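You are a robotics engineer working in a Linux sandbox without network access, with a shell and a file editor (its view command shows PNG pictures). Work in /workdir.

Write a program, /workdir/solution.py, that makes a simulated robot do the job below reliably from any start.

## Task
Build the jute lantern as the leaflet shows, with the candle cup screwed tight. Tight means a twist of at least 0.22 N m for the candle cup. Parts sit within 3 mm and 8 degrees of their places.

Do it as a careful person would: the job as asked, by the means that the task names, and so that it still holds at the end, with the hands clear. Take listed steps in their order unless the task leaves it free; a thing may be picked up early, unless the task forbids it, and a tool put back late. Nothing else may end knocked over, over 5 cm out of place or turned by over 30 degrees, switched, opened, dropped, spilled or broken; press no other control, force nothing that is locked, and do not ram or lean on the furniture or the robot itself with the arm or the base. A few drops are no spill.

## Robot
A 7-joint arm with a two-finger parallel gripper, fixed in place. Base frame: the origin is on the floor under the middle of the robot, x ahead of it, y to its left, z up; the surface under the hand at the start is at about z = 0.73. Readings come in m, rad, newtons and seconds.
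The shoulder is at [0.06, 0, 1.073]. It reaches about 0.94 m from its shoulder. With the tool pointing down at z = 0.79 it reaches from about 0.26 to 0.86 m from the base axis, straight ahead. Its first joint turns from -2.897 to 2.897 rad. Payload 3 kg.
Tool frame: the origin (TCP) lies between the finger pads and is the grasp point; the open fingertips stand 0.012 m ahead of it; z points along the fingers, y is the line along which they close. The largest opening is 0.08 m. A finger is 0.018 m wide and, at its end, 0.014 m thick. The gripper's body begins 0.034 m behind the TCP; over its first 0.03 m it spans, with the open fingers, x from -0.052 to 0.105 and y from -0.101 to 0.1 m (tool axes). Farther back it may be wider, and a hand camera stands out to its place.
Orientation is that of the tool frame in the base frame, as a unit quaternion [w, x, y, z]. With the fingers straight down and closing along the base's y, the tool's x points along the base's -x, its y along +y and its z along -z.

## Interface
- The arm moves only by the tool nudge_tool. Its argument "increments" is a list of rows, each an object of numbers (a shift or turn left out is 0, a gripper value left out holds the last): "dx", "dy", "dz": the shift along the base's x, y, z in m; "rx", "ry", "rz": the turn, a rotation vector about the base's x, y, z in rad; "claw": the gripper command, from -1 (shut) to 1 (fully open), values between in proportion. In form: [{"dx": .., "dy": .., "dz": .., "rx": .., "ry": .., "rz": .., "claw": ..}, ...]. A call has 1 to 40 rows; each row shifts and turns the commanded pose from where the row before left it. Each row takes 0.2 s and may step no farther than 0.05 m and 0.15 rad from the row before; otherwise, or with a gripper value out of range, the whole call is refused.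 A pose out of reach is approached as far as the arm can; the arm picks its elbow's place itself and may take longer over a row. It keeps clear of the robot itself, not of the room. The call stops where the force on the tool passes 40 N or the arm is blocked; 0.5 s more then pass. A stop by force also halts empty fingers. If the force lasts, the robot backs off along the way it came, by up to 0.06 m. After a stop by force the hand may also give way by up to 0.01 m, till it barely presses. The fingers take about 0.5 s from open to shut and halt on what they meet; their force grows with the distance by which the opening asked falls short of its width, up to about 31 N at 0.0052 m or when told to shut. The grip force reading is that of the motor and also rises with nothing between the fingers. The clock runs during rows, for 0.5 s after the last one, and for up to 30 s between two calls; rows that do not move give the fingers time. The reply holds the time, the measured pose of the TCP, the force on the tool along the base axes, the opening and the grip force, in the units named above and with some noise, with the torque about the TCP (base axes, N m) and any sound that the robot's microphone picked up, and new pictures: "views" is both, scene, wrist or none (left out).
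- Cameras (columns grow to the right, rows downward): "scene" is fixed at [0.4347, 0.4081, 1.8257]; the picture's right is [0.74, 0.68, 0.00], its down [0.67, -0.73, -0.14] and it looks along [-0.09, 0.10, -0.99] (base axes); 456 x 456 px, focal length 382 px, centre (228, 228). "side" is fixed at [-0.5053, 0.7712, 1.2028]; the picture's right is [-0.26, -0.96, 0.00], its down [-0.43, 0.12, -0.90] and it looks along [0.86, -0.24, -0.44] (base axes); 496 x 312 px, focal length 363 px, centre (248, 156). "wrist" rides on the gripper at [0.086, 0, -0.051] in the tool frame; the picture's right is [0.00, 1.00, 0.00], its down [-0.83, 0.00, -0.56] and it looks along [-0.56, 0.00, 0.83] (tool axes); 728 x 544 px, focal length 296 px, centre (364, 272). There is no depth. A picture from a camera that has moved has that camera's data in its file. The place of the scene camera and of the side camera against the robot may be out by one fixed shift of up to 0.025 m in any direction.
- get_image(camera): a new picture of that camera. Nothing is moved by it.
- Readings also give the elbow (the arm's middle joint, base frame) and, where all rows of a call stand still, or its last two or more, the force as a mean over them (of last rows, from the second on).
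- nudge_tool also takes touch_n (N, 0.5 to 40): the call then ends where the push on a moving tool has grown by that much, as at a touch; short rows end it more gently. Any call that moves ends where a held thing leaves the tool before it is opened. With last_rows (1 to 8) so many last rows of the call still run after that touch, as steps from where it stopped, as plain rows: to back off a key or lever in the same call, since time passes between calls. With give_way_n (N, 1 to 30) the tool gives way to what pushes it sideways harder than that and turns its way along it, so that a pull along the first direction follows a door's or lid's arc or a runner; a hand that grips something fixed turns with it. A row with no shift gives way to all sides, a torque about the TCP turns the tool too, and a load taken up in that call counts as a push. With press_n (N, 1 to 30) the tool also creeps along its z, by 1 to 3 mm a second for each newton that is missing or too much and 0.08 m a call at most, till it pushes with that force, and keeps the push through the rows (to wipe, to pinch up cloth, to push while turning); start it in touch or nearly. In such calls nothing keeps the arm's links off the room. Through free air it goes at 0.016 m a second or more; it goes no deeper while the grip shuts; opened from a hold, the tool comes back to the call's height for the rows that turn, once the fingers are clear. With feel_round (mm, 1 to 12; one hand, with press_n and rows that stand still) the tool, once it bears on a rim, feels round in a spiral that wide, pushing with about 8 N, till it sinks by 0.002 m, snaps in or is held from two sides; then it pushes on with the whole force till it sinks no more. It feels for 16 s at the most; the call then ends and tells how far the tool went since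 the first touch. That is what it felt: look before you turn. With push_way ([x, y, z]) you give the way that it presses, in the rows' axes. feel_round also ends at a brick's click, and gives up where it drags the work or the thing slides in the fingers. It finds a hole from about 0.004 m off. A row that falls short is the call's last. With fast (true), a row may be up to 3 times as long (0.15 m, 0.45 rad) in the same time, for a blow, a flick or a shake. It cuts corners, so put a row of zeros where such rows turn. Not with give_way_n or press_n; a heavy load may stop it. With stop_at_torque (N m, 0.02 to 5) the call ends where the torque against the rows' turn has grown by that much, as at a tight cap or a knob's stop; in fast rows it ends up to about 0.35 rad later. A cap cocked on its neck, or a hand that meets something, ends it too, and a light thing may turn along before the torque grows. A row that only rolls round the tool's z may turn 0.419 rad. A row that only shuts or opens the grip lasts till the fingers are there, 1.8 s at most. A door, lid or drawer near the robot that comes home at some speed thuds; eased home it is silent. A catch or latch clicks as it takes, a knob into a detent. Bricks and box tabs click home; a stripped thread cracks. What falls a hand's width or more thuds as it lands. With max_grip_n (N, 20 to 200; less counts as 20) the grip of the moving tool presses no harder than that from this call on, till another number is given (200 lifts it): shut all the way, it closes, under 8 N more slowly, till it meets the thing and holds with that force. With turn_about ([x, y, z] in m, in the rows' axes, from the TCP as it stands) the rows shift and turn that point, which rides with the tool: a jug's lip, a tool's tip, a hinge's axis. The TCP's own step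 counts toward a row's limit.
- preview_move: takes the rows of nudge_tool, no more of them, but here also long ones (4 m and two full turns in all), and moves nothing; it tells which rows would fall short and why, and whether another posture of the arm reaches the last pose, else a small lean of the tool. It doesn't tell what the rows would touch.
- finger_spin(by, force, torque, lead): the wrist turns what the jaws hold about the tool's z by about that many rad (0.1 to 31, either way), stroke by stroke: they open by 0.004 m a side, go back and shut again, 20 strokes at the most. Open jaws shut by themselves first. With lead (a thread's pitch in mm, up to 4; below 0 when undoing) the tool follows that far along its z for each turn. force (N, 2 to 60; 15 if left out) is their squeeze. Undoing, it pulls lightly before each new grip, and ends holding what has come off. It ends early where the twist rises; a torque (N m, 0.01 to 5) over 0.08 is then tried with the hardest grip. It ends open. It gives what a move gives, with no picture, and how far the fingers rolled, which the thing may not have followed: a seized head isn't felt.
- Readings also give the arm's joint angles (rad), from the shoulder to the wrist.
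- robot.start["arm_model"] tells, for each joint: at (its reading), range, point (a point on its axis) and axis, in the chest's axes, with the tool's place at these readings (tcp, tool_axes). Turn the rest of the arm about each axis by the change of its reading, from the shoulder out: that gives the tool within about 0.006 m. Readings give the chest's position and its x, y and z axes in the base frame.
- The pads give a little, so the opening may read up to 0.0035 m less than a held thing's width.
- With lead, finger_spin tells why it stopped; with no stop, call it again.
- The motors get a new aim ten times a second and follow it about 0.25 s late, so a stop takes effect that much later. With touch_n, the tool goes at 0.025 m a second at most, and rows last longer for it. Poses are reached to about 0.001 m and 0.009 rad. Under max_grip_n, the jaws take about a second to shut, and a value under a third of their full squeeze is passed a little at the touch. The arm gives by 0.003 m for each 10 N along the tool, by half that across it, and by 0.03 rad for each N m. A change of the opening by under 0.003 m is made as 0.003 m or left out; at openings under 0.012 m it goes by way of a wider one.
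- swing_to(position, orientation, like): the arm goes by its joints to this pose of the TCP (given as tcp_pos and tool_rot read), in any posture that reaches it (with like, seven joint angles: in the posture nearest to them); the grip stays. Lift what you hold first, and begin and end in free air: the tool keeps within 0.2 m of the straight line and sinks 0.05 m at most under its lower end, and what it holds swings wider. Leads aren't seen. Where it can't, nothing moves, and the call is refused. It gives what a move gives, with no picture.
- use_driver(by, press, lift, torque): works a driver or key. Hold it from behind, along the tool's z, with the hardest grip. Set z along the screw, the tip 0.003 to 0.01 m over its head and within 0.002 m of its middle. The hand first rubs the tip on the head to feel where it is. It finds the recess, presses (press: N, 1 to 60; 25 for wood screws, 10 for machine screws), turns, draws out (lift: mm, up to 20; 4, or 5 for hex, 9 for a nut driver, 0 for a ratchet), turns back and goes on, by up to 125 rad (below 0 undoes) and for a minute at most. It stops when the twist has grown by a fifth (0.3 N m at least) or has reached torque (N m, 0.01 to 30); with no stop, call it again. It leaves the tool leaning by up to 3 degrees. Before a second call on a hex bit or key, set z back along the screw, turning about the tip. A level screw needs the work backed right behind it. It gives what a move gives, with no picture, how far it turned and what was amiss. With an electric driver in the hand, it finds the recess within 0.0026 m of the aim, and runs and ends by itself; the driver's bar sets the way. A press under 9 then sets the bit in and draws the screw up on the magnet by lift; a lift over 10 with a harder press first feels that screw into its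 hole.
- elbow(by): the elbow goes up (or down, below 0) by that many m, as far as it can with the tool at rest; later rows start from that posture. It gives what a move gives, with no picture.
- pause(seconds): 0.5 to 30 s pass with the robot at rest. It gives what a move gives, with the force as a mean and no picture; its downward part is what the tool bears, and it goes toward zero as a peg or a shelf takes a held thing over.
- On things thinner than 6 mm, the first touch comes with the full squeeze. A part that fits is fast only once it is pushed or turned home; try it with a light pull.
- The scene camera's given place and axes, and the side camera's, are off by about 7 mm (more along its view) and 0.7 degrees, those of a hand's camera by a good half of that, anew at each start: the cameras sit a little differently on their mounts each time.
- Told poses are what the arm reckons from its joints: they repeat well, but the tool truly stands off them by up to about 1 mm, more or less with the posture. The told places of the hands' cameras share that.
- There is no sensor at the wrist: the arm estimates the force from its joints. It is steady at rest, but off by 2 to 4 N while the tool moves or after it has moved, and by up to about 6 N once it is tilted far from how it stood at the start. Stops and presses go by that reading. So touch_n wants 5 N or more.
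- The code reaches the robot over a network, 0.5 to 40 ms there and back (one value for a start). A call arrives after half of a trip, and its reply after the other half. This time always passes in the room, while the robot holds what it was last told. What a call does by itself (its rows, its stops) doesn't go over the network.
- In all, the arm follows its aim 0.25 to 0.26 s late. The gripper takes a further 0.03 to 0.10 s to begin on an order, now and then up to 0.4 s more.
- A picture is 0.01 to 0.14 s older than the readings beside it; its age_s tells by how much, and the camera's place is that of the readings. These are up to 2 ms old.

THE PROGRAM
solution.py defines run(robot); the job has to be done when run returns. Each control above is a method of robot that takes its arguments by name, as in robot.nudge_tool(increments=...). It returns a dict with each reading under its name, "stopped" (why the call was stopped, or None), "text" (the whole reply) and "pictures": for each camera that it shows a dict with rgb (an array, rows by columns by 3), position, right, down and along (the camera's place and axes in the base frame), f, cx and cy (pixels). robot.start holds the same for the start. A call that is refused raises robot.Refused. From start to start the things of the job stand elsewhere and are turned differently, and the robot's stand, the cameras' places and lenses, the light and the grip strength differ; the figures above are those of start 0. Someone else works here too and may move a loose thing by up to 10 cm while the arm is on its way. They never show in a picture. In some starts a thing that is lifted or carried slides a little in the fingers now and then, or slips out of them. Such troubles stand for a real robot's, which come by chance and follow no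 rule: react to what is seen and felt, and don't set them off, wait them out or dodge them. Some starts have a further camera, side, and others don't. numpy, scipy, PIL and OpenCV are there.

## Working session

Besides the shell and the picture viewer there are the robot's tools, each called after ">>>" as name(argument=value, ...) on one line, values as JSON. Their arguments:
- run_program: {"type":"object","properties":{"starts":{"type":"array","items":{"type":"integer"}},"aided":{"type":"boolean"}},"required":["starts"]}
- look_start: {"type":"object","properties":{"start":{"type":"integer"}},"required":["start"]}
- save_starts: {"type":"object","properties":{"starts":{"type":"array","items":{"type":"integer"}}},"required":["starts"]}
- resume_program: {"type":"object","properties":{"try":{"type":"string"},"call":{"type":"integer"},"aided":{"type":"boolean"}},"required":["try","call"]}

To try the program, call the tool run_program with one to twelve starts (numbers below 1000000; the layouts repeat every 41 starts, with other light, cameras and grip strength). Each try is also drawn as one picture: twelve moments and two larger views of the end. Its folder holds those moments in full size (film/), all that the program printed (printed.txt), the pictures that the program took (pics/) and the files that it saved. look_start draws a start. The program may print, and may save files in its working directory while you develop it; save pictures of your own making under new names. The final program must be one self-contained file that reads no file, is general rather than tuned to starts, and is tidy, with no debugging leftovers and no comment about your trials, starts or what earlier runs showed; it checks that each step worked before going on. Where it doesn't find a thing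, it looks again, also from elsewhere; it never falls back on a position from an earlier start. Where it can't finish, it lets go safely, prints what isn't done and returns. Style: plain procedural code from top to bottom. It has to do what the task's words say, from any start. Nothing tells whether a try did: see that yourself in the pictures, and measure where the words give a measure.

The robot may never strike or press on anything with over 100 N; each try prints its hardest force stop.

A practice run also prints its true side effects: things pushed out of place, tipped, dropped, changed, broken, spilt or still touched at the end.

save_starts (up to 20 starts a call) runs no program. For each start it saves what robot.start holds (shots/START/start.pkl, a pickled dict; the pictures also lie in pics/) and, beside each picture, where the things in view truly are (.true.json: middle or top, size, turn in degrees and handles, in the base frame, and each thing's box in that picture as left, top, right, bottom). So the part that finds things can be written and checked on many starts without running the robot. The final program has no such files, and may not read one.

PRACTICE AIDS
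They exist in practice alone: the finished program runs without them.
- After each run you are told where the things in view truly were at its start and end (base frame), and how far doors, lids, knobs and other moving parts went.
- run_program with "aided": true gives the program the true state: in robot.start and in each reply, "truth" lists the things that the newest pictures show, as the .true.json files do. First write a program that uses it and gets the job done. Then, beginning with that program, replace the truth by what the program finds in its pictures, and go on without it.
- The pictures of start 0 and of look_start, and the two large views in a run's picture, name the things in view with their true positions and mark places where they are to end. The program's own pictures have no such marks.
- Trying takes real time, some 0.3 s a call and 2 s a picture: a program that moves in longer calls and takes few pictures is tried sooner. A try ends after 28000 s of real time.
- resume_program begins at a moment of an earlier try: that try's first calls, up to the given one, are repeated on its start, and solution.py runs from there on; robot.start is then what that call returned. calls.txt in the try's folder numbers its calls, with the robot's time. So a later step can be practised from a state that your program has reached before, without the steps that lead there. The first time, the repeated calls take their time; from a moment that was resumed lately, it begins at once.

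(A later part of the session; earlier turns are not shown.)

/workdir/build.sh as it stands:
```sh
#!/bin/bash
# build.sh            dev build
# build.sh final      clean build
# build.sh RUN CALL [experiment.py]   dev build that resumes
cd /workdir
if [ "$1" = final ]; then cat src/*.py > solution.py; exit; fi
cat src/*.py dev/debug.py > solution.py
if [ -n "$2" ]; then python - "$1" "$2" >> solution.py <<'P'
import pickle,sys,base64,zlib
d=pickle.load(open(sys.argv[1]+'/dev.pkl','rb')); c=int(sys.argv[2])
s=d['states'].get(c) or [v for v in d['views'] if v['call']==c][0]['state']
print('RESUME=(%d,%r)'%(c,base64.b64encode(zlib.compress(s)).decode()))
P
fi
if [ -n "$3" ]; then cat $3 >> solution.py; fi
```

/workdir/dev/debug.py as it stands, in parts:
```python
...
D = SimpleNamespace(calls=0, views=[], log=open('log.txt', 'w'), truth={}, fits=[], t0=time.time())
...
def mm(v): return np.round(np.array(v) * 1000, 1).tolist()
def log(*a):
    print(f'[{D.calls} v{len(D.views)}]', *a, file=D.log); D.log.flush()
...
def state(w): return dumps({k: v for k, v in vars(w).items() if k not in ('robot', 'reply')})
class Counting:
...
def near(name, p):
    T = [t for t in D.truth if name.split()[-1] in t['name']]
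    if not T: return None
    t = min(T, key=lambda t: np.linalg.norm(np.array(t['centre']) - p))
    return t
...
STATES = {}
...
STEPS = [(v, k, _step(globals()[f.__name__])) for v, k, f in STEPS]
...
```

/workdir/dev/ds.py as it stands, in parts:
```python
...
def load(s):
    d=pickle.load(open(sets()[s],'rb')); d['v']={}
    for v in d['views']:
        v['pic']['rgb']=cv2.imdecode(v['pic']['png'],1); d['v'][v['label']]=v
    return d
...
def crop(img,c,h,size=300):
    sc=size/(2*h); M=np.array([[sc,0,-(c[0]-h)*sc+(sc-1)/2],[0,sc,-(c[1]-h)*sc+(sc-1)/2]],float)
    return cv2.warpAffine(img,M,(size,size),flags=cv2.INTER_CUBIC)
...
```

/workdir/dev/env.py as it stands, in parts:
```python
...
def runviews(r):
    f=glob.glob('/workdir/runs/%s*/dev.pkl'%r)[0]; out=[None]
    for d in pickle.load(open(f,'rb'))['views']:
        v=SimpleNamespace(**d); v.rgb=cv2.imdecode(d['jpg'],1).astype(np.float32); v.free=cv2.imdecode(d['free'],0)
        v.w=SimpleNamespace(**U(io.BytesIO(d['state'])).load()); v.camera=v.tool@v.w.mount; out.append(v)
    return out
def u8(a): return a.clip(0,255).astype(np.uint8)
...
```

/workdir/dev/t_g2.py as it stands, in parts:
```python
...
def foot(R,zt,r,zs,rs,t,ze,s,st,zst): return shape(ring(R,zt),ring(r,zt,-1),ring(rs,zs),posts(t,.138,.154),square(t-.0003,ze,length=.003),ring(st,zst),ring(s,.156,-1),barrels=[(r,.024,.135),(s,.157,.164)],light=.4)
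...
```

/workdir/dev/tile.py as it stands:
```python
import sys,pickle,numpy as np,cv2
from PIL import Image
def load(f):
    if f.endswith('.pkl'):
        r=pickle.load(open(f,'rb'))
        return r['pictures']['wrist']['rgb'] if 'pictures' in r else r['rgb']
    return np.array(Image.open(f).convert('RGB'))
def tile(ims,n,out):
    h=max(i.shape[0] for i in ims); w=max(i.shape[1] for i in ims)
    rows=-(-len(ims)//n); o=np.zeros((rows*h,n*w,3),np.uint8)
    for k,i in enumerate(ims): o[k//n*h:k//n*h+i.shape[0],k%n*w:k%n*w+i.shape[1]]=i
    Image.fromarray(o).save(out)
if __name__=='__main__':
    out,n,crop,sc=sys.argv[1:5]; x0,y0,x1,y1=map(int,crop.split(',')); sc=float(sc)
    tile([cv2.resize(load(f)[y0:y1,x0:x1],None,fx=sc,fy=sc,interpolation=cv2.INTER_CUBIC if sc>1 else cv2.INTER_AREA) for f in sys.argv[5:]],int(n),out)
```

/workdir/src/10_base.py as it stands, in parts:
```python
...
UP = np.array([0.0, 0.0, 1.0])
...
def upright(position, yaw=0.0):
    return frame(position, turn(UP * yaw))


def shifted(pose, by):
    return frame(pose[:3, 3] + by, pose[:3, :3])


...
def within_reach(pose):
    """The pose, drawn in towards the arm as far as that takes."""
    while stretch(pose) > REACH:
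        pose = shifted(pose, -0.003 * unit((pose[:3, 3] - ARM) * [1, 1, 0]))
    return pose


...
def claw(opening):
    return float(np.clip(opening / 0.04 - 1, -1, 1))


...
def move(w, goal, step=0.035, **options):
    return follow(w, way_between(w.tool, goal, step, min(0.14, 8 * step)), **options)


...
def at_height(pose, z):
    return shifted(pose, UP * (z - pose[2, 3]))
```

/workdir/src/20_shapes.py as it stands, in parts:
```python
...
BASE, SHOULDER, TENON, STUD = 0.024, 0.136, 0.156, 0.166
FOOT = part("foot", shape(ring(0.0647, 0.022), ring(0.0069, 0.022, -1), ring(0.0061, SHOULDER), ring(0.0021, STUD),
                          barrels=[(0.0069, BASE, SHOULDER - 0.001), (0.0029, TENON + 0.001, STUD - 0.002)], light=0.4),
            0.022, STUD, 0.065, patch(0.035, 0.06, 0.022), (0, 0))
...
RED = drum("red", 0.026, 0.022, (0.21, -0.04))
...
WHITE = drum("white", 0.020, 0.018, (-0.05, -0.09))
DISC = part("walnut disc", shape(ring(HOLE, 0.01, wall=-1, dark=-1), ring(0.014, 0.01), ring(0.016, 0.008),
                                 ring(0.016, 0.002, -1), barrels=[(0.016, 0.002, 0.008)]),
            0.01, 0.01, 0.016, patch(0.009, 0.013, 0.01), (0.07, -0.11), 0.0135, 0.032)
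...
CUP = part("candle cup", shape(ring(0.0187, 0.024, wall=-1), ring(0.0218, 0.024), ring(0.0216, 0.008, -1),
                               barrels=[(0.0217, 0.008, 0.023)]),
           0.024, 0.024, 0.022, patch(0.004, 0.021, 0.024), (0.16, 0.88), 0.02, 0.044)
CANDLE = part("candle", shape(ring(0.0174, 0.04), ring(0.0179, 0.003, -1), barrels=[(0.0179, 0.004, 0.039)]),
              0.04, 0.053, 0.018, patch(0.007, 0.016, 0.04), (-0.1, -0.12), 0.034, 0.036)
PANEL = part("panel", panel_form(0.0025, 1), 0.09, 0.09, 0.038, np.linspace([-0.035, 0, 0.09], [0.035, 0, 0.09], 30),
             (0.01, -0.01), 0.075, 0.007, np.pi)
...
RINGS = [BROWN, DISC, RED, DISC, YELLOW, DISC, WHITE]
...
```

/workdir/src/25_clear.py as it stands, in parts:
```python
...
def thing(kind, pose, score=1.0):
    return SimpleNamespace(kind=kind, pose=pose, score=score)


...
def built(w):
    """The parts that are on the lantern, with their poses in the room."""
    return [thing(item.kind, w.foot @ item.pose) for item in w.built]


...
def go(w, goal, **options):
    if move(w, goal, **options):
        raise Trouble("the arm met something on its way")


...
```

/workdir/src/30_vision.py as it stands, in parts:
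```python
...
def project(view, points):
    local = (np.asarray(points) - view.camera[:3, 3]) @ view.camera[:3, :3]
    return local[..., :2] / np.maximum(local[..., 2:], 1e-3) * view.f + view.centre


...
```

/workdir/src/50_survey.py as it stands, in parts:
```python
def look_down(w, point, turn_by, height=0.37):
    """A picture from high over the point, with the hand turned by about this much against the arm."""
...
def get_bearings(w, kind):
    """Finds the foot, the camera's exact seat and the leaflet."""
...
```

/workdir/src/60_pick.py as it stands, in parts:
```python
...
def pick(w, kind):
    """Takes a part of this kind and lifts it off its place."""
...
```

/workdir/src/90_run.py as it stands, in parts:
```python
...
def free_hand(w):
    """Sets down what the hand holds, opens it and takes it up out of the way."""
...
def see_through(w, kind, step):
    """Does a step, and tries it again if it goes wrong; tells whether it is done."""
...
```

View /workdir/start0/pics/000_wrist.png

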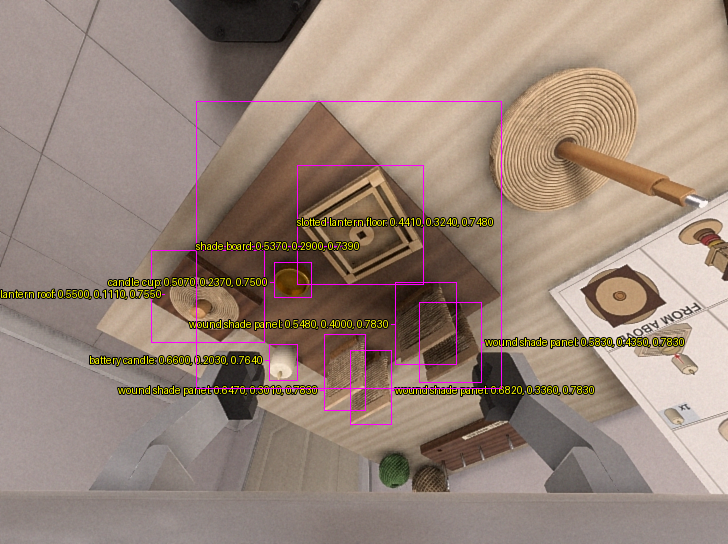

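```bash
cd /workdir && python - <<'E'
import json
d=json.load(open('start0/pics/000_wrist.true.json')) if __import__('os').path.exists('start0/pics/000_wrist.true.json') else json.load(open(sorted(__import__('glob').glob('shots/0/pics/*scene.true.json')+__import__('glob').glob('shots/0/*scene.true.json'))[0]))
T=d['things'] if isinstance(d,dict) else d
for t in T: print({k:v for k,v in t.items() if k!='box'})
E
grep -n -B3 -A3 "slipped" runs/030_start6/log.txt | cut -c1-200 | head -40; grep -n -B3 -A3 "slipped" runs/031_start13/log.txt | cut -c1-200 | head -20
cat > dev/x_drop.py <<'E'

def build(w):
    get_bearings(w, FOOT)
    dice = np.random.default_rng(int(abs(w.foot[0, 3]) * 1e5))
    for kind in (CUP, CANDLE, PANEL, PANEL, WHITE, RED, DISC):
        try:
            STATES[D.calls] = state(w); log('===== drop', kind.name)
            pick(w, kind)
            h = dice.choice([0.02, 0.06, 0.12, 0.18])
            home = w.held.home
            goal = within_reach(shifted(w.tool, UP * h))
            go(w, goal, step=0.025)
            w.held = None
            share = dice.choice([0, 0, 0.3])
            far = at_height(shifted(w.tool, share * (w.foot[:3, 3] - w.tool[:3, 3])), w.tool[2, 3] + 0.03)
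            if share and h < 0.1: far = shifted(w.tool, UP * 0.03)
            move(w, within_reach(far), 0.025, opening=kind.width + 0.008)
            w.robot.pause(seconds=1.5)
            for t in (0.8, 2.4): look_down(w, home[:3, 3], t, 0.33)
            log('DROP', kind.name, h, share, mm(home[:3, 3]), near(kind.name, home[:3, 3]))
        except Trouble as e:
            w.loose = []; w.held = None; free_hand(w)
    STATES[D.calls] = state(w); log('===== end')
E
./build.sh "" "" dev/x_drop.py
```

```text
{'name': 'wound drum', 'centre': [0.239, 0.776, 0.749], 'size': [0.058, 0.058, 0.022], 'yaw': 48.0, 'tilt': 0, 'foot_top_z': [0.738, 0.76]}
{'name': 'walnut disc', 'centre': [-0.041, 0.732, 0.743], 'size': [0.032, 0.032, 0.01], 'yaw': -51.0, 'tilt': 0, 'foot_top_z': [0.738, 0.748]}
{'name': 'wound drum', 'centre': [0.028, 0.759, 0.749], 'size': [0.052, 0.052, 0.022], 'yaw': 159.0, 'tilt': 0, 'foot_top_z': [0.738, 0.76]}
{'name': 'walnut disc', 'centre': [0.059, 0.654, 0.743], 'size': [0.032, 0.032, 0.01], 'yaw': -139.0, 'tilt': 0, 'foot_top_z': [0.738, 0.748]}
{'name': 'wound drum', 'centre': [0.181, 0.723, 0.748], 'size': [0.046, 0.046, 0.02], 'yaw': 85.0, 'tilt': 0, 'foot_top_z': [0.738, 0.758]}
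{'name': 'walnut disc', 'centre': [0.122, 0.611, 0.743], 'size': [0.032, 0.032, 0.01], 'yaw': -121.0, 'tilt': 0, 'foot_top_z': [0.738, 0.748]}
{'name': 'wound drum', 'centre': [0.211, 0.649, 0.747], 'size': [0.04, 0.04, 0.018], 'yaw': -84.0, 'tilt': 0, 'foot_top_z': [0.738, 0.756]}
{'name': 'slotted lantern floor', 'centre': [0.441, 0.324, 0.748], 'size': [0.104, 0.104, 0.02], 'yaw': 122.0, 'tilt': 0, 'foot_top_z': [0.738, 0.758]}
{'name': 'battery candle', 'centre': [0.66, 0.203, 0.764], 'size': [0.036, 0.036, 0.053], 'yaw': 144.0, 'tilt': 0, 'foot_top_z': [0.738, 0.791]}
{'name': 'wound shade panel', 'centre': [0.548, 0.4, 0.783], 'size': [0.076, 0.007, 0.09], 'yaw': -45.0, 'tilt': 0, 'foot_top_z': [0.738, 0.828]}
{'name': 'wound shade panel', 'centre': [0.583, 0.435, 0.783], 'size': [0.076, 0.007, 0.09], 'yaw': -45.0, 'tilt': 0, 'foot_top_z': [0.738, 0.828]}
{'name': 'wound shade panel', 'centre': [0.647, 0.301, 0.783], 'size': [0.076, 0.007, 0.09], 'yaw': -45.0, 'tilt': 0, 'foot_top_z': [0.738, 0.828]}
{'name': 'wound shade panel', 'centre': [0.682, 0.336, 0.783], 'size': [0.076, 0.007, 0.09], 'yaw': -45.0, 'tilt': 0, 'foot_top_z': [0.738, 0.828]}
{'name': 'lantern roof', 'centre': [0.55, 0.111, 0.755], 'size': [0.108, 0.108, 0.036], 'yaw': -45.0, 'tilt': 3, 'foot_top_z': [0.733, 0.778]}
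{'name': 'candle cup', 'centre': [0.507, 0.237, 0.75], 'size': [0.044, 0.044, 0.024], 'yaw': -12.0, 'tilt': 0, 'foot_top_z': [0.738, 0.762]}
{'name': 'shade board', 'centre': [0.537, 0.29, 0.739], 'size': [0.31, 0.33, 0.019], 'yaw': -45.0, 'tilt': 0, 'foot_top_z': [0.73, 0.749]}
7-[44 v14]   stop stopped in row 3: the held thing left the tool; the commande [0.3565, 0.6089, 0.7612] [-1.0, -1.1, 0.1] 0.0493
8-[47 v14]   stop stopped in row 3: the held thing left the tool; the commande [0.3565, 0.609, 0.7613] [-0.9, -1.2, -0.1] 0.0533
9-[49 v14]   stop stopped in row 1: the held thing left the tool; the commande [0.3566, 0.609, 0.7615] [-0.9, -0.8, -0.2] 0.0533
10:[50 v15] TROUBLE in pick the brown drum slipped out of the fingers last fit 0.46
11-[56 v16] find_lantern_again [420.8, 450.3, 730.0]
12-[56 v16] ===== 1 brown drum
13-[68 v20] survey floor[457,208]85 roof[568,104]60 cup[530,263]81 red[104,734]78 yellow[204,837]66 candle[741,177]68 white[171,548]66 brown[355,610]76 panel[693,245]77 panel[588,339]76 panel[727,283]
```

>>> run_program(starts=[1,2,3,5,7,12], aided=true)

```text
start 1: the program ran to its end; ended at 498 s after 236 calls; force stops 0; side effects: none; picture: runs/032_start1/film.png
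truly, at the start (base frame, m): wound drum middle [0.477, -0.231, 0.749], turned -126.0 degrees; walnut disc middle [0.475, 0.016, 0.743], turned 58.0 degrees; wound drum middle [0.569, 0.065, 0.749], turned -155.0 degrees; walnut disc middle [0.481, -0.115, 0.743], turned 91.0 degrees; wound drum middle [0.668, -0.109, 0.748], turned 89.0 degrees; walnut disc middle [0.425, -0.07, 0.743], turned 60.0 degrees; wound drum middle [0.504, -0.047, 0.747], turned -61.0 degrees; slotted lantern floor middle [0.105, -0.387, 0.748], turned -54.0 degrees; battery candle middle [0.184, -0.473, 0.764], turned 21.0 degrees; wound shade panel middle [0.215, -0.499, 0.783], turned -133.0 degrees; wound shade panel middle [0.252, -0.533, 0.783], turned -133.0 degrees; wound shade panel middle [0.12, -0.602, 0.783], turned -133.0 degrees; wound shade panel middle [0.157, -0.636, 0.783], turned -133.0 degrees; lantern roof middle [-0.055, -0.514, 0.756], turned 147.0 degrees; candle cup middle [0.028, -0.599, 0.75], turned -34.0 degrees; drum board middle [0.509, -0.092, 0.737], turned -136.0 degrees
truly, at the end (base frame, m): wound drum middle [0.477, -0.231, 0.749], turned -126.0 degrees; walnut disc middle [0.474, 0.015, 0.743], turned 58.0 degrees; wound drum middle [0.565, 0.057, 0.749], turned -155.0 degrees; walnut disc middle [0.481, -0.115, 0.743], turned 91.0 degrees; wound drum middle [0.668, -0.109, 0.748], turned 89.0 degrees; walnut disc middle [0.425, -0.07, 0.743], turned 60.0 degrees; wound drum middle [0.504, -0.047, 0.747], turned -61.0 degrees; slotted lantern floor middle [0.105, -0.387, 0.748], turned -54.0 degrees; battery candle middle [0.184, -0.472, 0.764], turned 21.0 degrees; wound shade panel middle [0.219, -0.503, 0.783], turned -133.0 degrees;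 wound shade panel middle [0.252, -0.533, 0.783], turned -133.0 degrees; wound shade panel middle [0.12, -0.602, 0.783], turned -133.0 degrees; wound shade panel middle [0.157, -0.636, 0.783], turned -133.0 degrees; lantern roof middle [-0.055, -0.514, 0.756], turned 147.0 degrees; candle cup middle [0.027, -0.598, 0.75], turned -34.0 degrees; drum board middle [0.509, -0.092, 0.737], turned -136.0 degrees
Not done: find the foot, thread the brown drum, thread the walnut disc, thread the red drum, thread the walnut disc, thread the yellow drum, thread the walnut disc, thread the white drum, fit the floor, put on the candle cup, tighten the candle cup, put in the candle, slot in the panel, slot in the panel, slot in the panel, slot in the panel, put on the roof.

start 2: the program ran to its end; ended at 333 s after 176 calls; force stops 0; side effects: none; picture: runs/032_start2/film.png
truly, at the start (base frame, m): wound drum middle [0.185, 0.751, 0.747], turned -135.0 degrees; walnut disc middle [-0.057, 0.653, 0.743], turned 159.0 degrees; wound drum middle [0.067, 0.634, 0.749], turned -85.0 degrees; walnut disc middle [0.0, 0.596, 0.743], turned 25.0 degrees; wound drum middle [0.17, 0.56, 0.748], turned -65.0 degrees; walnut disc middle [0.035, 0.495, 0.743], turned -47.0 degrees; wound drum middle [0.093, 0.541, 0.747], turned -71.0 degrees; slotted lantern floor middle [0.327, 0.194, 0.748], turned 18.0 degrees; battery candle middle [0.554, 0.155, 0.764], turned -148.0 degrees; wound shade panel middle [0.494, 0.321, 0.783], turned -49.0 degrees; wound shade panel middle [0.531, 0.354, 0.783], turned -49.0 degrees; wound shade panel middle [0.586, 0.215, 0.783], turned -49.0 degrees; wound shade panel middle [0.624, 0.248, 0.783], turned -49.0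 degrees; lantern roof middle [0.459, 0.112, 0.756], turned -145.0 degrees; candle cup middle [0.448, 0.267, 0.75], turned 131.0 degrees; shade board middle [0.476, 0.212, 0.739], turned -49.0 degrees
truly, at the end (base frame, m): wound drum middle [0.185, 0.751, 0.747], turned -135.0 degrees; walnut disc middle [-0.057, 0.653, 0.743], turned 159.0 degrees; wound drum middle [0.149, 0.648, 0.749], turned -70.0 degrees; walnut disc middle [0.0, 0.597, 0.743], turned 25.0 degrees; wound drum middle [0.17, 0.56, 0.748], turned -65.0 degrees; walnut disc middle [0.035, 0.495, 0.743], turned -47.0 degrees; wound drum middle [0.096, 0.54, 0.747], turned -71.0 degrees; slotted lantern floor middle [0.327, 0.194, 0.748], turned 18.0 degrees; battery candle middle [0.553, 0.155, 0.764], turned -148.0 degrees; wound shade panel middle [0.492, 0.331, 0.783], turned -49.0 degrees; wound shade panel middle [0.531, 0.354, 0.783], turned -49.0 degrees; wound shade panel middle [0.582, 0.229, 0.783], turned -49.0 degrees; wound shade panel middle [0.624, 0.248, 0.783], turned -49.0 degrees; lantern roof middle [0.459, 0.112, 0.756], turned -145.0 degrees; candle cup middle [0.448, 0.267, 0.75], turned 131.0 degrees; drum board middle [0.054, 0.636, 0.737], turned -47.0 degrees
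Not done: find the foot, thread the brown drum, thread the walnut disc, thread the red drum, thread the walnut disc, thread the yellow drum, thread the walnut disc, thread the white drum, fit the floor, put on the candle cup, tighten the candle cup, put in the candle, slot in the panel, slot in the panel, slot in the panel, slot in the panel, put on the roof.

start 3: the program ran to its end; ended at 303 s after 179 calls; force stops 0; side effects: none; picture: runs/032_start3/film.png
truly, at the start (base frame, m): wound drum middle [0.283, 0.632, 0.749], turned 68.0 degrees; walnut disc middle [-0.066, 0.667, 0.743], turned 173.0 degrees; wound drum middle [0.023, 0.7, 0.749], turned -43.0 degrees; walnut disc middle [0.13, 0.561, 0.743], turned 4.0 degrees; wound drum middle [0.076, 0.759, 0.748], turned -43.0 degrees; walnut disc middle [0.08, 0.524, 0.743], turned -151.0 degrees; wound drum middle [0.077, 0.639, 0.747], turned 11.0 degrees; slotted lantern floor middle [0.392, 0.219, 0.748], turned 145.0 degrees; battery candle middle [0.612, 0.173, 0.764], turned 83.0 degrees; wound shade panel middle [0.519, 0.35, 0.783], turned -45.0 degrees; wound shade panel middle [0.554, 0.385, 0.783], turned -45.0 degrees; wound shade panel middle [0.617, 0.25, 0.783], turned -45.0 degrees; wound shade panel middle [0.653, 0.285, 0.783], turned -45.0 degrees; lantern roof middle [0.512, 0.099, 0.756], turned -151.0 degrees; candle cup middle [0.476, 0.323, 0.75], turned -29.0 degrees; drum board middle [0.089, 0.638, 0.737], turned -43.0 degrees
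truly, at the end (base frame, m): wound drum middle [0.283, 0.632, 0.749], turned 68.0 degrees; walnut disc middle [-0.066, 0.667, 0.743], turned 173.0 degrees; wound drum middle [0.023, 0.699, 0.749], turned -43.0 degrees; walnut disc middle [0.129, 0.561, 0.743], turned 4.0 degrees; wound drum middle [0.076, 0.759, 0.748], turned -43.0 degrees; walnut disc middle [0.08, 0.524, 0.743], turned -151.0 degrees; wound drum middle [0.078, 0.64, 0.747], turned 11.0 degrees; slotted lantern floor middle [0.392, 0.219, 0.748], turned 145.0 degrees; battery candle middle [0.611, 0.172, 0.764], turned 83.0 degrees; wound shade panel middle [0.519, 0.35, 0.783], turned -45.0 degrees; wound shade panel middle [0.554, 0.385, 0.783], turned -45.0 degrees; wound shade panel middle [0.613, 0.246, 0.783], turned -45.0 degrees; wound shade panel middle [0.652, 0.285, 0.783], turned -45.0 degrees; lantern roof middle [0.512, 0.099, 0.756], turned -151.0 degrees; candle cup middle [0.476, 0.323, 0.75], turned -29.0 degrees; drum board middle [0.089, 0.638, 0.737], turned -43.0 degrees
Not done: find the foot, thread the brown drum, thread the walnut disc, thread the red drum, thread the walnut disc, thread the yellow drum, thread the walnut disc, thread the white drum, fit the floor, put on the candle cup, tighten the candle cup, put in the candle, slot in the panel, slot in the panel, slot in the panel, slot in the panel, put on the roof.

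start 5: the program ran to its end; ended at 295 s after 179 calls; force stops 0; side effects: none; picture: runs/032_start5/film.png
truly, at the start (base frame, m): wound drum middle [0.274, 0.525, 0.749], turned 70.0 degrees; walnut disc middle [0.093, 0.529, 0.743], turned 94.0 degrees; wound drum middle [0.097, 0.692, 0.749], turned 74.0 degrees; walnut disc middle [0.158, 0.625, 0.743], turned 130.0 degrees; wound drum middle [0.243, 0.747, 0.746], turned 152.0 degrees; walnut disc middle [0.198, 0.484, 0.743], turned -125.0 degrees; wound drum middle [0.037, 0.57, 0.747], turned 113.0 degrees; slotted lantern floor middle [0.454, 0.16, 0.748], turned -47.0 degrees; battery candle middle [0.493, 0.249, 0.764], turned 36.0 degrees; wound shade panel middle [0.596, 0.279, 0.783], turned -47.0 degrees; wound shade panel middle [0.633, 0.313, 0.783], turned -47.0 degrees; wound shade panel middle [0.692, 0.177, 0.783], turned -47.0 degrees; wound shade panel middle [0.728, 0.211, 0.783], turned -47.0 degrees; lantern roof middle [0.563, 0.043, 0.756], turned -47.0 degrees; candle cup middle [0.609, 0.149, 0.75], turned -19.0 degrees; lantern foot middle [0.385, 0.414, 0.813], turned -45.0 degrees
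truly, at the end (base frame, m): wound drum middle [0.274, 0.525, 0.749], turned 70.0 degrees; walnut disc middle [0.093, 0.529, 0.743], turned 94.0 degrees; wound drum middle [0.097, 0.691, 0.749], turned 74.0 degrees; walnut disc middle [0.158, 0.625, 0.743], turned 130.0 degrees; wound drum middle [0.243, 0.747, 0.746], turned 152.0 degrees; walnut disc middle [0.198, 0.484, 0.743], turned -125.0 degrees; wound drum middle [0.036, 0.569, 0.747], turned 113.0 degrees; slotted lantern floor middle [0.454, 0.16, 0.748], turned -47.0 degrees; battery candle middle [0.492, 0.249, 0.764], turned 36.0 degrees; wound shade panel middle [0.596, 0.279, 0.783], turned -47.0 degrees; wound shade panel middle [0.633, 0.313, 0.783], turned -47.0 degrees; wound shade panel middle [0.688, 0.172, 0.783], turned -47.0 degrees; wound shade panel middle [0.728, 0.211, 0.783], turned -47.0 degrees; lantern roof middle [0.563, 0.043, 0.756], turned -47.0 degrees; candle cup middle [0.609, 0.149, 0.75], turned -19.0 degrees; drum board middle [0.145, 0.599, 0.737], turned -46.0 degrees
Not done: find the foot, thread the brown drum, thread the walnut disc, thread the red drum, thread the walnut disc, thread the yellow drum, thread the walnut disc, thread the white drum, fit the floor, put on the candle cup, tighten the candle cup, put in the candle, slot in the panel, slot in the panel, slot in the panel, slot in the panel, put on the roof.

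start 7: the program ran to its end; ended at 307 s after 181 calls; force stops 0; side effects: none; picture: runs/032_start7/film.png
truly, at the start (base frame, m): wound drum middle [0.285, 0.704, 0.749], turned -45.0 degrees; walnut disc middle [-0.021, 0.693, 0.743], turned -45.0 degrees; wound drum middle [0.021, 0.742, 0.749], turned 102.0 degrees; walnut disc middle [0.083, 0.651, 0.743], turned -13.0 degrees; wound drum middle [0.197, 0.83, 0.748], turned 110.0 degrees; walnut disc middle [0.125, 0.607, 0.743], turned 75.0 degrees; wound drum middle [0.13, 0.696, 0.747], turned 29.0 degrees; slotted lantern floor middle [0.408, 0.267, 0.748], turned -100.0 degrees; battery candle middle [0.705, 0.25, 0.764], turned 11.0 degrees; wound shade panel middle [0.549, 0.403, 0.783], turned -48.0 degrees; wound shade panel middle [0.587, 0.436, 0.783], turned -48.0 degrees; wound shade panel middle [0.643, 0.299, 0.783], turned -48.0 degrees; wound shade panel middle [0.68, 0.332, 0.783], turned -48.0 degrees; lantern roof middle [0.614, 0.17, 0.756], turned -106.0 degrees; candle cup middle [0.467, 0.39, 0.75], turned 32.0 degrees; drum board middle [0.12, 0.707, 0.737], turned -45.0 degrees
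truly, at the end (base frame, m): wound drum middle [0.285, 0.704, 0.749], turned -45.0 degrees; walnut disc middle [-0.021, 0.693, 0.743], turned -45.0 degrees; wound drum middle [0.021, 0.741, 0.749], turned 102.0 degrees; walnut disc middle [0.083, 0.651, 0.743], turned -13.0 degrees; wound drum middle [0.197, 0.83, 0.748], turned 110.0 degrees; walnut disc middle [0.126, 0.609, 0.743], turned 75.0 degrees; wound drum middle [0.131, 0.696, 0.747], turned 29.0 degrees; slotted lantern floor middle [0.408, 0.267, 0.748], turned -100.0 degrees; battery candle middle [0.705, 0.25, 0.764], turned 11.0 degrees; wound shade panel middle [0.554, 0.407, 0.783], turned -48.0 degrees; wound shade panel middle [0.586, 0.436, 0.783], turned -48.0 degrees; wound shade panel middle [0.643, 0.299, 0.783], turned -48.0 degrees; wound shade panel middle [0.675, 0.328, 0.783], turned -48.0 degrees; lantern roof middle [0.614, 0.17, 0.756], turned -106.0 degrees; candle cup middle [0.467, 0.39, 0.75], turned 32.0 degrees; drum board middle [0.12, 0.707, 0.737], turned -45.0 degrees
Not done: find the foot, thread the brown drum, thread the walnut disc, thread the red drum, thread the walnut disc, thread the yellow drum, thread the walnut disc, thread the white drum, fit the floor, put on the candle cup, tighten the candle cup, put in the candle, slot in the panel, slot in the panel, slot in the panel, slot in the panel, put on the roof.

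start 12: the program ran to its end; ended at 306 s after 189 calls; force stops 0; side effects: none; picture: runs/032_start12/film.png
truly, at the start (base frame, m): wound drum middle [0.66, 0.392, 0.749], turned -30.0 degrees; walnut disc middle [0.52, 0.515, 0.743], turned -114.0 degrees; wound drum middle [0.556, 0.582, 0.749], turned 2.0 degrees; walnut disc middle [0.584, 0.485, 0.743], turned -28.0 degrees; wound drum middle [0.473, 0.591, 0.748], turned -114.0 degrees; walnut disc middle [0.5, 0.342, 0.743], turned -105.0 degrees; wound drum middle [0.558, 0.399, 0.747], turned -16.0 degrees; slotted lantern floor middle [0.562, -0.01, 0.748], turned -115.0 degrees; battery candle middle [0.57, -0.243, 0.764], turned 146.0 degrees; wound shade panel middle [0.676, -0.059, 0.783], turned -94.0 degrees; wound shade panel middle [0.726, -0.063, 0.783], turned -94.0 degrees; wound shade panel middle [0.666, -0.199, 0.783], turned -94.0 degrees; wound shade panel middle [0.716, -0.203, 0.783], turned -94.0 degrees; lantern roof middle [0.46, -0.172, 0.756], turned -100.0 degrees; candle cup middle [0.605, -0.125, 0.75], turned -173.0 degrees; shade board middle [0.586, -0.123, 0.739], turned -94.0 degrees
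truly, at the end (base frame, m): wound drum middle [0.66, 0.392, 0.749], turned -30.0 degrees; walnut disc middle [0.52, 0.515, 0.743], turned -114.0 degrees; wound drum middle [0.555, 0.581, 0.749], turned 2.0 degrees; walnut disc middle [0.584, 0.485, 0.743], turned -28.0 degrees; wound drum middle [0.473, 0.591, 0.748], turned -114.0 degrees; walnut disc middle [0.499, 0.342, 0.743], turned -105.0 degrees; wound drum middle [0.557, 0.399, 0.747], turned -16.0 degrees; slotted lantern floor middle [0.562, -0.01, 0.748], turned -115.0 degrees; battery candle middle [0.57, -0.243, 0.764], turned 147.0 degrees; wound shade panel middle [0.676, -0.059, 0.783], turned -94.0 degrees; wound shade panel middle [0.726, -0.063, 0.783], turned -94.0 degrees; wound shade panel middle [0.666, -0.198, 0.783], turned -94.0 degrees; wound shade panel middle [0.714, -0.203, 0.783], turned -94.0 degrees; lantern roof middle [0.46, -0.172, 0.756], turned -100.0 degrees; candle cup middle [0.605, -0.125, 0.75], turned -173.0 degrees; drum board middle [0.592, 0.464, 0.737], turned -91.0 degrees
Not done: find the foot, thread the brown drum, thread the walnut disc, thread the red drum, thread the walnut disc, thread the yellow drum, thread the walnut disc, thread the white drum, fit the floor, put on the candle cup, tighten the candle cup, put in the candle, slot in the panel, slot in the panel, slot in the panel, slot in the panel, put on the roof.
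```

```bash
cd /workdir && for d in runs/032_*; do echo $d; grep -E "DROP|TROUBLE" $d/log.txt | sed -E "s/'name': '[a-z ]+', //; s/'size': [^]]*\], //; s/, 'box.*//; s/'foot_top_z'/z/; s/'centre': //" | cut -c1-150; done; grep -n "held thing left" -A1 runs/030_start6/log.txt | cut -c1-170
```

```text
runs/032_start1
[53 v17] DROP candle cup 0.12 0.0 [27.3, -599.4, 738.9] {[0.027, -0.598, 0.75], 'yaw': -34.0, 'tilt': 0, z: [0.738, 0.762]}
[77 v22] DROP candle 0.02 0.0 [183.9, -472.6, 738.1] {[0.184, -0.472, 0.764], 'yaw': 21.0, 'tilt': 0, z: [0.738, 0.791]}
[85 v24] TROUBLE in pick the fingers touched something beside the panel last fit 0.77
[113 v30] TROUBLE in pick the fingers touched something beside the panel last fit 0.74
[181 v47] DROP white drum 0.06 0.0 [503.1, -48.2, 739.4] {[0.504, -0.047, 0.747], 'yaw': -61.0, 'tilt': 0, z: [0.738, 0.756]}
[201 v52] DROP red drum 0.18 0.3 [569.0, 64.3, 738.7] {[0.565, 0.057, 0.749], 'yaw': -155.0, 'tilt': 0, z: [0.738, 0.76]}
[234 v61] DROP walnut disc 0.06 0.0 [475.2, 14.9, 739.0] {[0.474, 0.015, 0.743], 'yaw': 58.0, 'tilt': 0, z: [0.738, 0.748]}
runs/032_start12
[63 v19] DROP candle cup 0.02 0.0 [605.0, -124.8, 738.3] {[0.605, -0.125, 0.75], 'yaw': -173.0, 'tilt': 0, z: [0.738, 0.762]}
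[84 v24] DROP candle 0.02 0.0 [569.1, -242.8, 738.9] {[0.57, -0.243, 0.764], 'yaw': 147.0, 'tilt': 0, z: [0.738, 0.791]}
[105 v29] DROP panel 0.02 0.0 [666.2, -198.9, 739.0] {[0.666, -0.198, 0.783], 'yaw': -94.0, 'tilt': 0, z: [0.738, 0.828]}
[125 v34] DROP panel 0.02 0.0 [715.6, -202.8, 738.4] {[0.714, -0.203, 0.783], 'yaw': -94.0, 'tilt': 1, z: [0.738, 0.828]}
[146 v39] DROP white drum 0.02 0.3 [557.0, 398.4, 738.7] {[0.557, 0.399, 0.747], 'yaw': -16.0, 'tilt': 0, z: [0.738, 0.756]}
[166 v44] DROP red drum 0.12 0.3 [555.2, 582.2, 737.6] {[0.555, 0.581, 0.749], 'yaw': 2.0, 'tilt': 0, z: [0.738, 0.76]}
[187 v49] DROP walnut disc 0.06 0.0 [499.2, 341.5, 738.4] {[0.499, 0.342, 0.743], 'yaw': -105.0, 'tilt': 0, z: [0.738, 0.748]}
runs/032_start2
[55 v17] DROP candle cup 0.06 0.0 [447.7, 266.4, 737.7] {[0.448, 0.267, 0.75], 'yaw': 131.0, 'tilt': 0, z: [0.738, 0.762]}
[76 v22] DROP candle 0.12 0.0 [552.4, 154.1, 739.4] {[0.553, 0.155, 0.764], 'yaw': -148.0, 'tilt': 0, z: [0.738, 0.791]}
[96 v27] DROP panel 0.12 0.3 [493.3, 320.2, 738.1] {[0.492, 0.331, 0.783], 'yaw': -49.0, 'tilt': 9, z: [0.738, 0.828]}
[116 v32] DROP panel 0.12 0.3 [585.9, 214.7, 738.2] {[0.582, 0.229, 0.783], 'yaw': -49.0, 'tilt': 9, z: [0.738, 0.828]}
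[135 v37] DROP white drum 0.18 0.3 [93.8, 540.4, 738.2] {[0.096, 0.54, 0.747], 'yaw': -71.0, 'tilt': 0, z: [0.738, 0.756]}
[138 v38] TROUBLE in examine the red drum is not where it was seen last fit 0.02
[138 v38] TROUBLE in pick the red drum is not where it was seen last fit 0.02
[174 v47] DROP walnut disc 0.06 0.0 [0.5, 595.9, 738.0] {[0.0, 0.597, 0.743], 'yaw': 25.0, 'tilt': 0, z: [0.738, 0.748]}
runs/032_start3
[54 v17] DROP candle cup 0.18 0.0 [475.9, 322.8, 738.6] {[0.476, 0.323, 0.75], 'yaw': -29.0, 'tilt': 0, z: [0.738, 0.762]}
[73 v22] DROP candle 0.18 0.0 [612.2, 173.8, 736.5] {[0.611, 0.172, 0.764], 'yaw': 83.0, 'tilt': 0, z: [0.738, 0.791]}
[94 v27] DROP panel 0.02 0.0 [617.4, 250.0, 738.1] {[0.613, 0.246, 0.783], 'yaw': -45.0, 'tilt': 9, z: [0.738, 0.828]}
[114 v32] DROP panel 0.06 0.0 [652.7, 285.3, 738.4] {[0.652, 0.285, 0.783], 'yaw': -45.0, 'tilt': 0, z: [0.738, 0.828]}
[135 v37] DROP white drum 0.06 0.3 [77.4, 639.4, 738.6] {[0.078, 0.64, 0.747], 'yaw': 11.0, 'tilt': 0, z: [0.738, 0.756]}
[156 v42] DROP red drum 0.02 0.3 [22.8, 700.0, 737.7] {[0.023, 0.699, 0.749], 'yaw': -43.0, 'tilt': 0, z: [0.738, 0.76]}
[177 v47] DROP walnut disc 0.12 0.0 [129.9, 561.3, 738.4] {[0.129, 0.561, 0.743], 'yaw': 4.0, 'tilt': 0, z: [0.738, 0.748]}
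runs/032_start5
[55 v17] DROP candle cup 0.02 0.0 [609.3, 149.0, 738.8] {[0.609, 0.149, 0.75], 'yaw': -19.0, 'tilt': 0, z: [0.738, 0.762]}
[74 v22] DROP candle 0.06 0.3 [492.7, 247.9, 738.8] {[0.492, 0.249, 0.764], 'yaw': 36.0, 'tilt': 0, z: [0.738, 0.791]}
[95 v27] DROP panel 0.02 0.3 [596.4, 279.0, 737.8] {[0.596, 0.279, 0.783], 'yaw': -47.0, 'tilt': 0, z: [0.738, 0.828]}
[116 v32] DROP panel 0.06 0.0 [691.9, 176.7, 738.1] {[0.688, 0.172, 0.783], 'yaw': -47.0, 'tilt': 9, z: [0.738, 0.828]}
[135 v37] DROP white drum 0.12 0.0 [36.8, 569.9, 738.4] {[0.036, 0.569, 0.747], 'yaw': 113.0, 'tilt': 0, z: [0.738, 0.756]}
[156 v42] DROP red drum 0.02 0.0 [97.0, 691.8, 738.0] {[0.097, 0.691, 0.749], 'yaw': 74.0, 'tilt': 0, z: [0.738, 0.76]}
[177 v47] DROP walnut disc 0.02 0.3 [197.5, 484.0, 738.4] {[0.198, 0.484, 0.743], 'yaw': -125.0, 'tilt': 0, z: [0.738, 0.748]}
runs/032_start7
[57 v17] DROP candle cup 0.02 0.3 [467.1, 389.5, 738.5] {[0.467, 0.39, 0.75], 'yaw': 32.0, 'tilt': 0, z: [0.738, 0.762]}
[78 v22] DROP candle 0.02 0.3 [704.5, 250.2, 736.3] {[0.705, 0.25, 0.764], 'yaw': 11.0, 'tilt': 0, z: [0.738, 0.791]}
[97 v27] DROP panel 0.18 0.0 [680.3, 331.7, 738.4] {[0.675, 0.328, 0.783], 'yaw': -48.0, 'tilt': 9, z: [0.738, 0.828]}
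[118 v32] DROP panel 0.02 0.0 [549.5, 402.9, 738.0] {[0.554, 0.407, 0.783], 'yaw': -48.0, 'tilt': 9, z: [0.738, 0.828]}
[139 v37] DROP white drum 0.02 0.3 [130.5, 695.7, 738.4] {[0.131, 0.696, 0.747], 'yaw': 29.0, 'tilt': 0, z: [0.738, 0.756]}
[160 v42] DROP red drum 0.12 0.0 [20.8, 741.8, 737.5] {[0.021, 0.741, 0.749], 'yaw': 102.0, 'tilt': 0, z: [0.738, 0.76]}
[179 v47] DROP walnut disc 0.12 0.0 [125.6, 607.1, 738.8] {[0.126, 0.609, 0.743], 'yaw': 75.0, 'tilt': 0, z: [0.738, 0.748]}
30:[126 v33]   stop stopped in row 7: the held thing left the tool; the commande [0.4311, 0.4689, 0.9253] [-1.3, -1.3, -1.3] 0.0
31-[131 v34] find_lantern_again [564.0, 122.3, 730.0]
--
52:[219 v56]   stop stopped in row 6: the held thing left the tool; the commande [0.4368, 0.5443, 0.9018] [-1.5, -1.9, 0.4] 0.0
53-[224 v57] find_lantern_again [564.1, 122.3, 730.0]
```

```bash
cd /workdir && cat dev/ds.py | head -40; python - <<'E'
exec(open('dev/env.py').read())
V=runviews('032_start7')
ims=[]
for n in (23,24,26,27,31,32):
    v=V[n]; t=[t for t in v.truth if 'panel' in t['name']]
    p=project(v,np.array([0.62,0.37,0.77])); 
    ims.append(crop(u8(v.rgb*1.2),p,150 if v.by=='look_down' else 260,450)); print(n,v.by)
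tile(ims,3,'v/a.png')
E
```

```text
import pickle,glob,cv2,numpy as np,sys
from PIL import Image
sys.path.insert(0,'/workdir/dev')
from tile import tile
np.set_printoptions(suppress=True,linewidth=200,precision=4)
def sets():
    o={}
    for f in sorted(glob.glob('/workdir/runs/*/data.pkl')): o[int(f.split('start')[1].split('/')[0])]=f
    return o
def load(s):
    d=pickle.load(open(sets()[s],'rb')); d['v']={}
    for v in d['views']:
        v['pic']['rgb']=cv2.imdecode(v['pic']['png'],1); d['v'][v['label']]=v
    return d
def nominal(v):
    p=v['pic']; A=np.array([p['right'],p['down'],p['along']]).T; return np.array(p['position']),A
def pr(v,X):
    P,A=nominal(v); q=(np.array(X)-P)@A; return q[:2]/q[2]*v['pic']['f']+[364,272]
def crop(img,c,h,size=300):
    sc=size/(2*h); M=np.array([[sc,0,-(c[0]-h)*sc+(sc-1)/2],[0,sc,-(c[1]-h)*sc+(sc-1)/2]],float)
    return cv2.warpAffine(img,M,(size,size),flags=cv2.INTER_CUBIC)
FEET={0:(.35,.52,-45),1:(.343,-.315,-135),5:(.385,.414,-45),6:(.565,.12,-90),8:(.615,.17,-90),9:(.315,.414,-45),11:(.465,.22,-90)}
23 examine
24 examine
26 look_down
27 look_down
31 look_down
32 look_down
```

View /workdir/v/a.png

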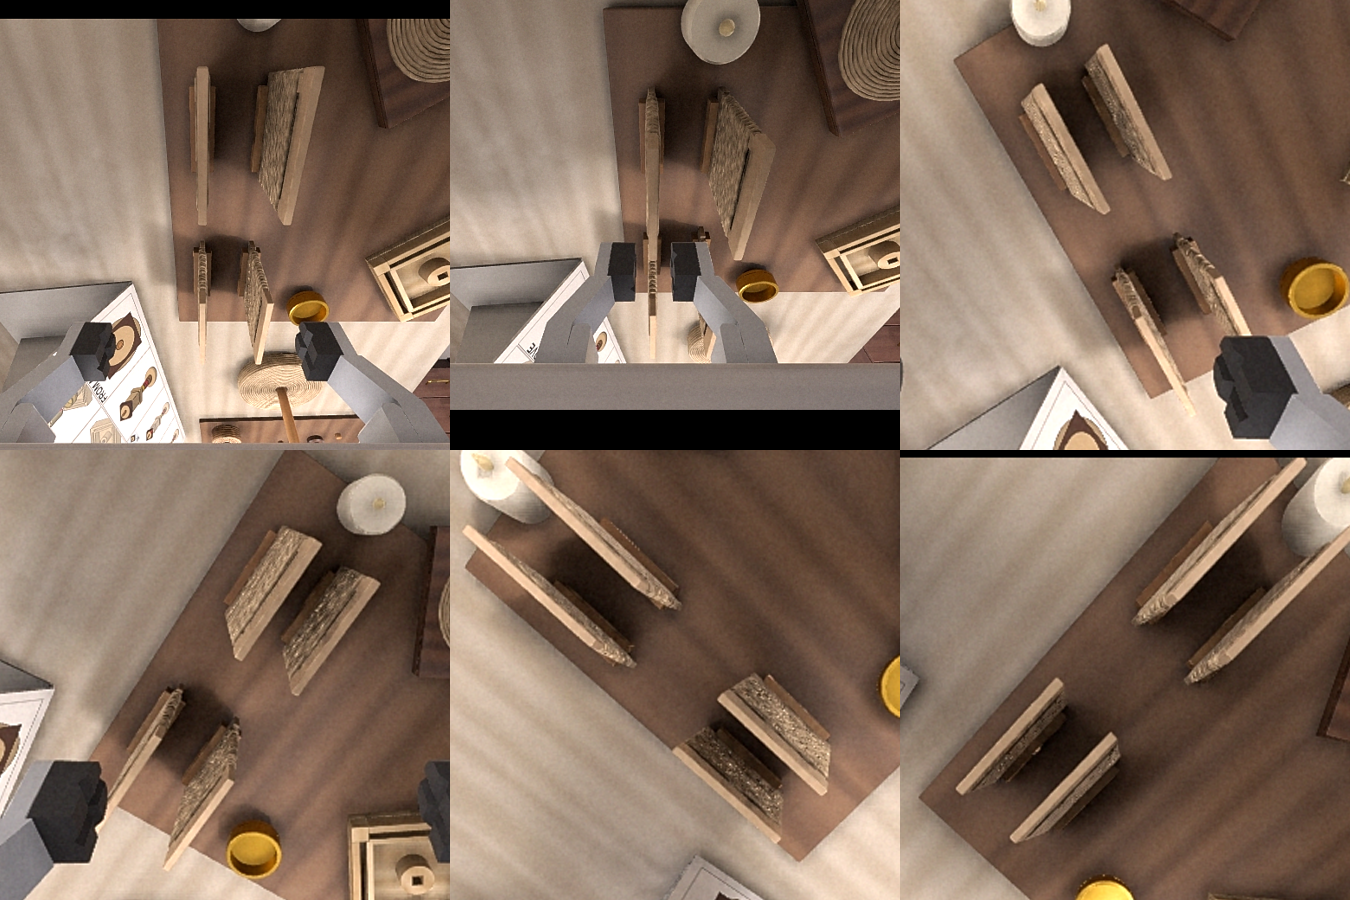

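```bash
cd /workdir && cat > dev/inject.py <<'E'

# ---- practice only: lets the held part go at a chosen row of the carry
D.drop = None
_getattr = Counting.__getattr__
def _inj(s, n):
    g = _getattr(s, n)
    if n != 'nudge_tool': return g
    def h(**k):
        if D.drop is not None and getattr(D, 'w', None) and D.w.held:
            rows = k['increments']
            if D.drop < len(rows):
                rows = [dict(r) for r in rows[:D.drop + 3]]; rows[D.drop]['claw'] = claw(min(0.08, D.w.held.width + 0.012)); k['increments'] = rows + [{}] * 2
                log('INJECT', D.w.held.kind.name, 'row', D.drop, mm(D.w.tool[:3, 3])); D.drop = None; D.w.held.width = 1.0
            else: D.drop -= len(rows)
        return g(**k)
    return h
Counting.__getattr__ = _inj
def brief(t): return t and f"{t['name'][-6:]} {t['centre']} yaw {t['yaw']} tilt {t['tilt']} z {t['foot_top_z']}"
def shortcut(w):
    """bearings, floor, cup, candle without the drums"""
    global shows
    D.w = w
    see_through(w, FOOT, STEPS[0][2]); h = BASE
    for k in RINGS: w.built.append(thing(k, upright(UP * h))); h += k.height
    _s = shows; shows = lambda w, v, k, p: k is WHITE or _s(w, v, k, p)
    for w.done in (8, 9, 10, 11): see_through(w, *STEPS[w.done][1:])
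    w.done = 12
E
cat dev/inject.py - > dev/x_drop2.py <<'E'
def build(w):
    shortcut(w)
    dice = np.random.default_rng(int(abs(w.foot[0, 3]) * 1e5))
    for n in range(4):
        D.drop = int(dice.integers(10, 42))
        try: STEPS[12][2](w, PANEL)
        except Trouble as e:
            w.held = None; free_hand(w); before = w.tool[:3, 3].copy()
            look_down(w, before, 0.8, 0.42)
            T = [t for t in D.truth if 'panel' in t['name'] and (t['tilt'] > 3 or t['centre'][2] > 0.79)]
            log('DROPPED', ' | '.join(brief(t) for t in T))
            T = [t for t in T if all(np.linalg.norm(np.array(t['centre']) - c) > 0.01 for c in getattr(D, 'seen', []))]
            for t in T[:1]:
                D.seen = getattr(D, 'seen', []) + [np.array(t['centre'])]
                look_down(w, np.array(t['centre']), 2.0); look_down(w, np.array(t['centre']), 0.3, 0.27)
    STATES[D.calls] = state(w); log('===== end', mm(w.foot[:3, 3]))
    w.done = len(STEPS)
E
./build.sh "" "" dev/x_drop2.py
```

```text
(no output)
```

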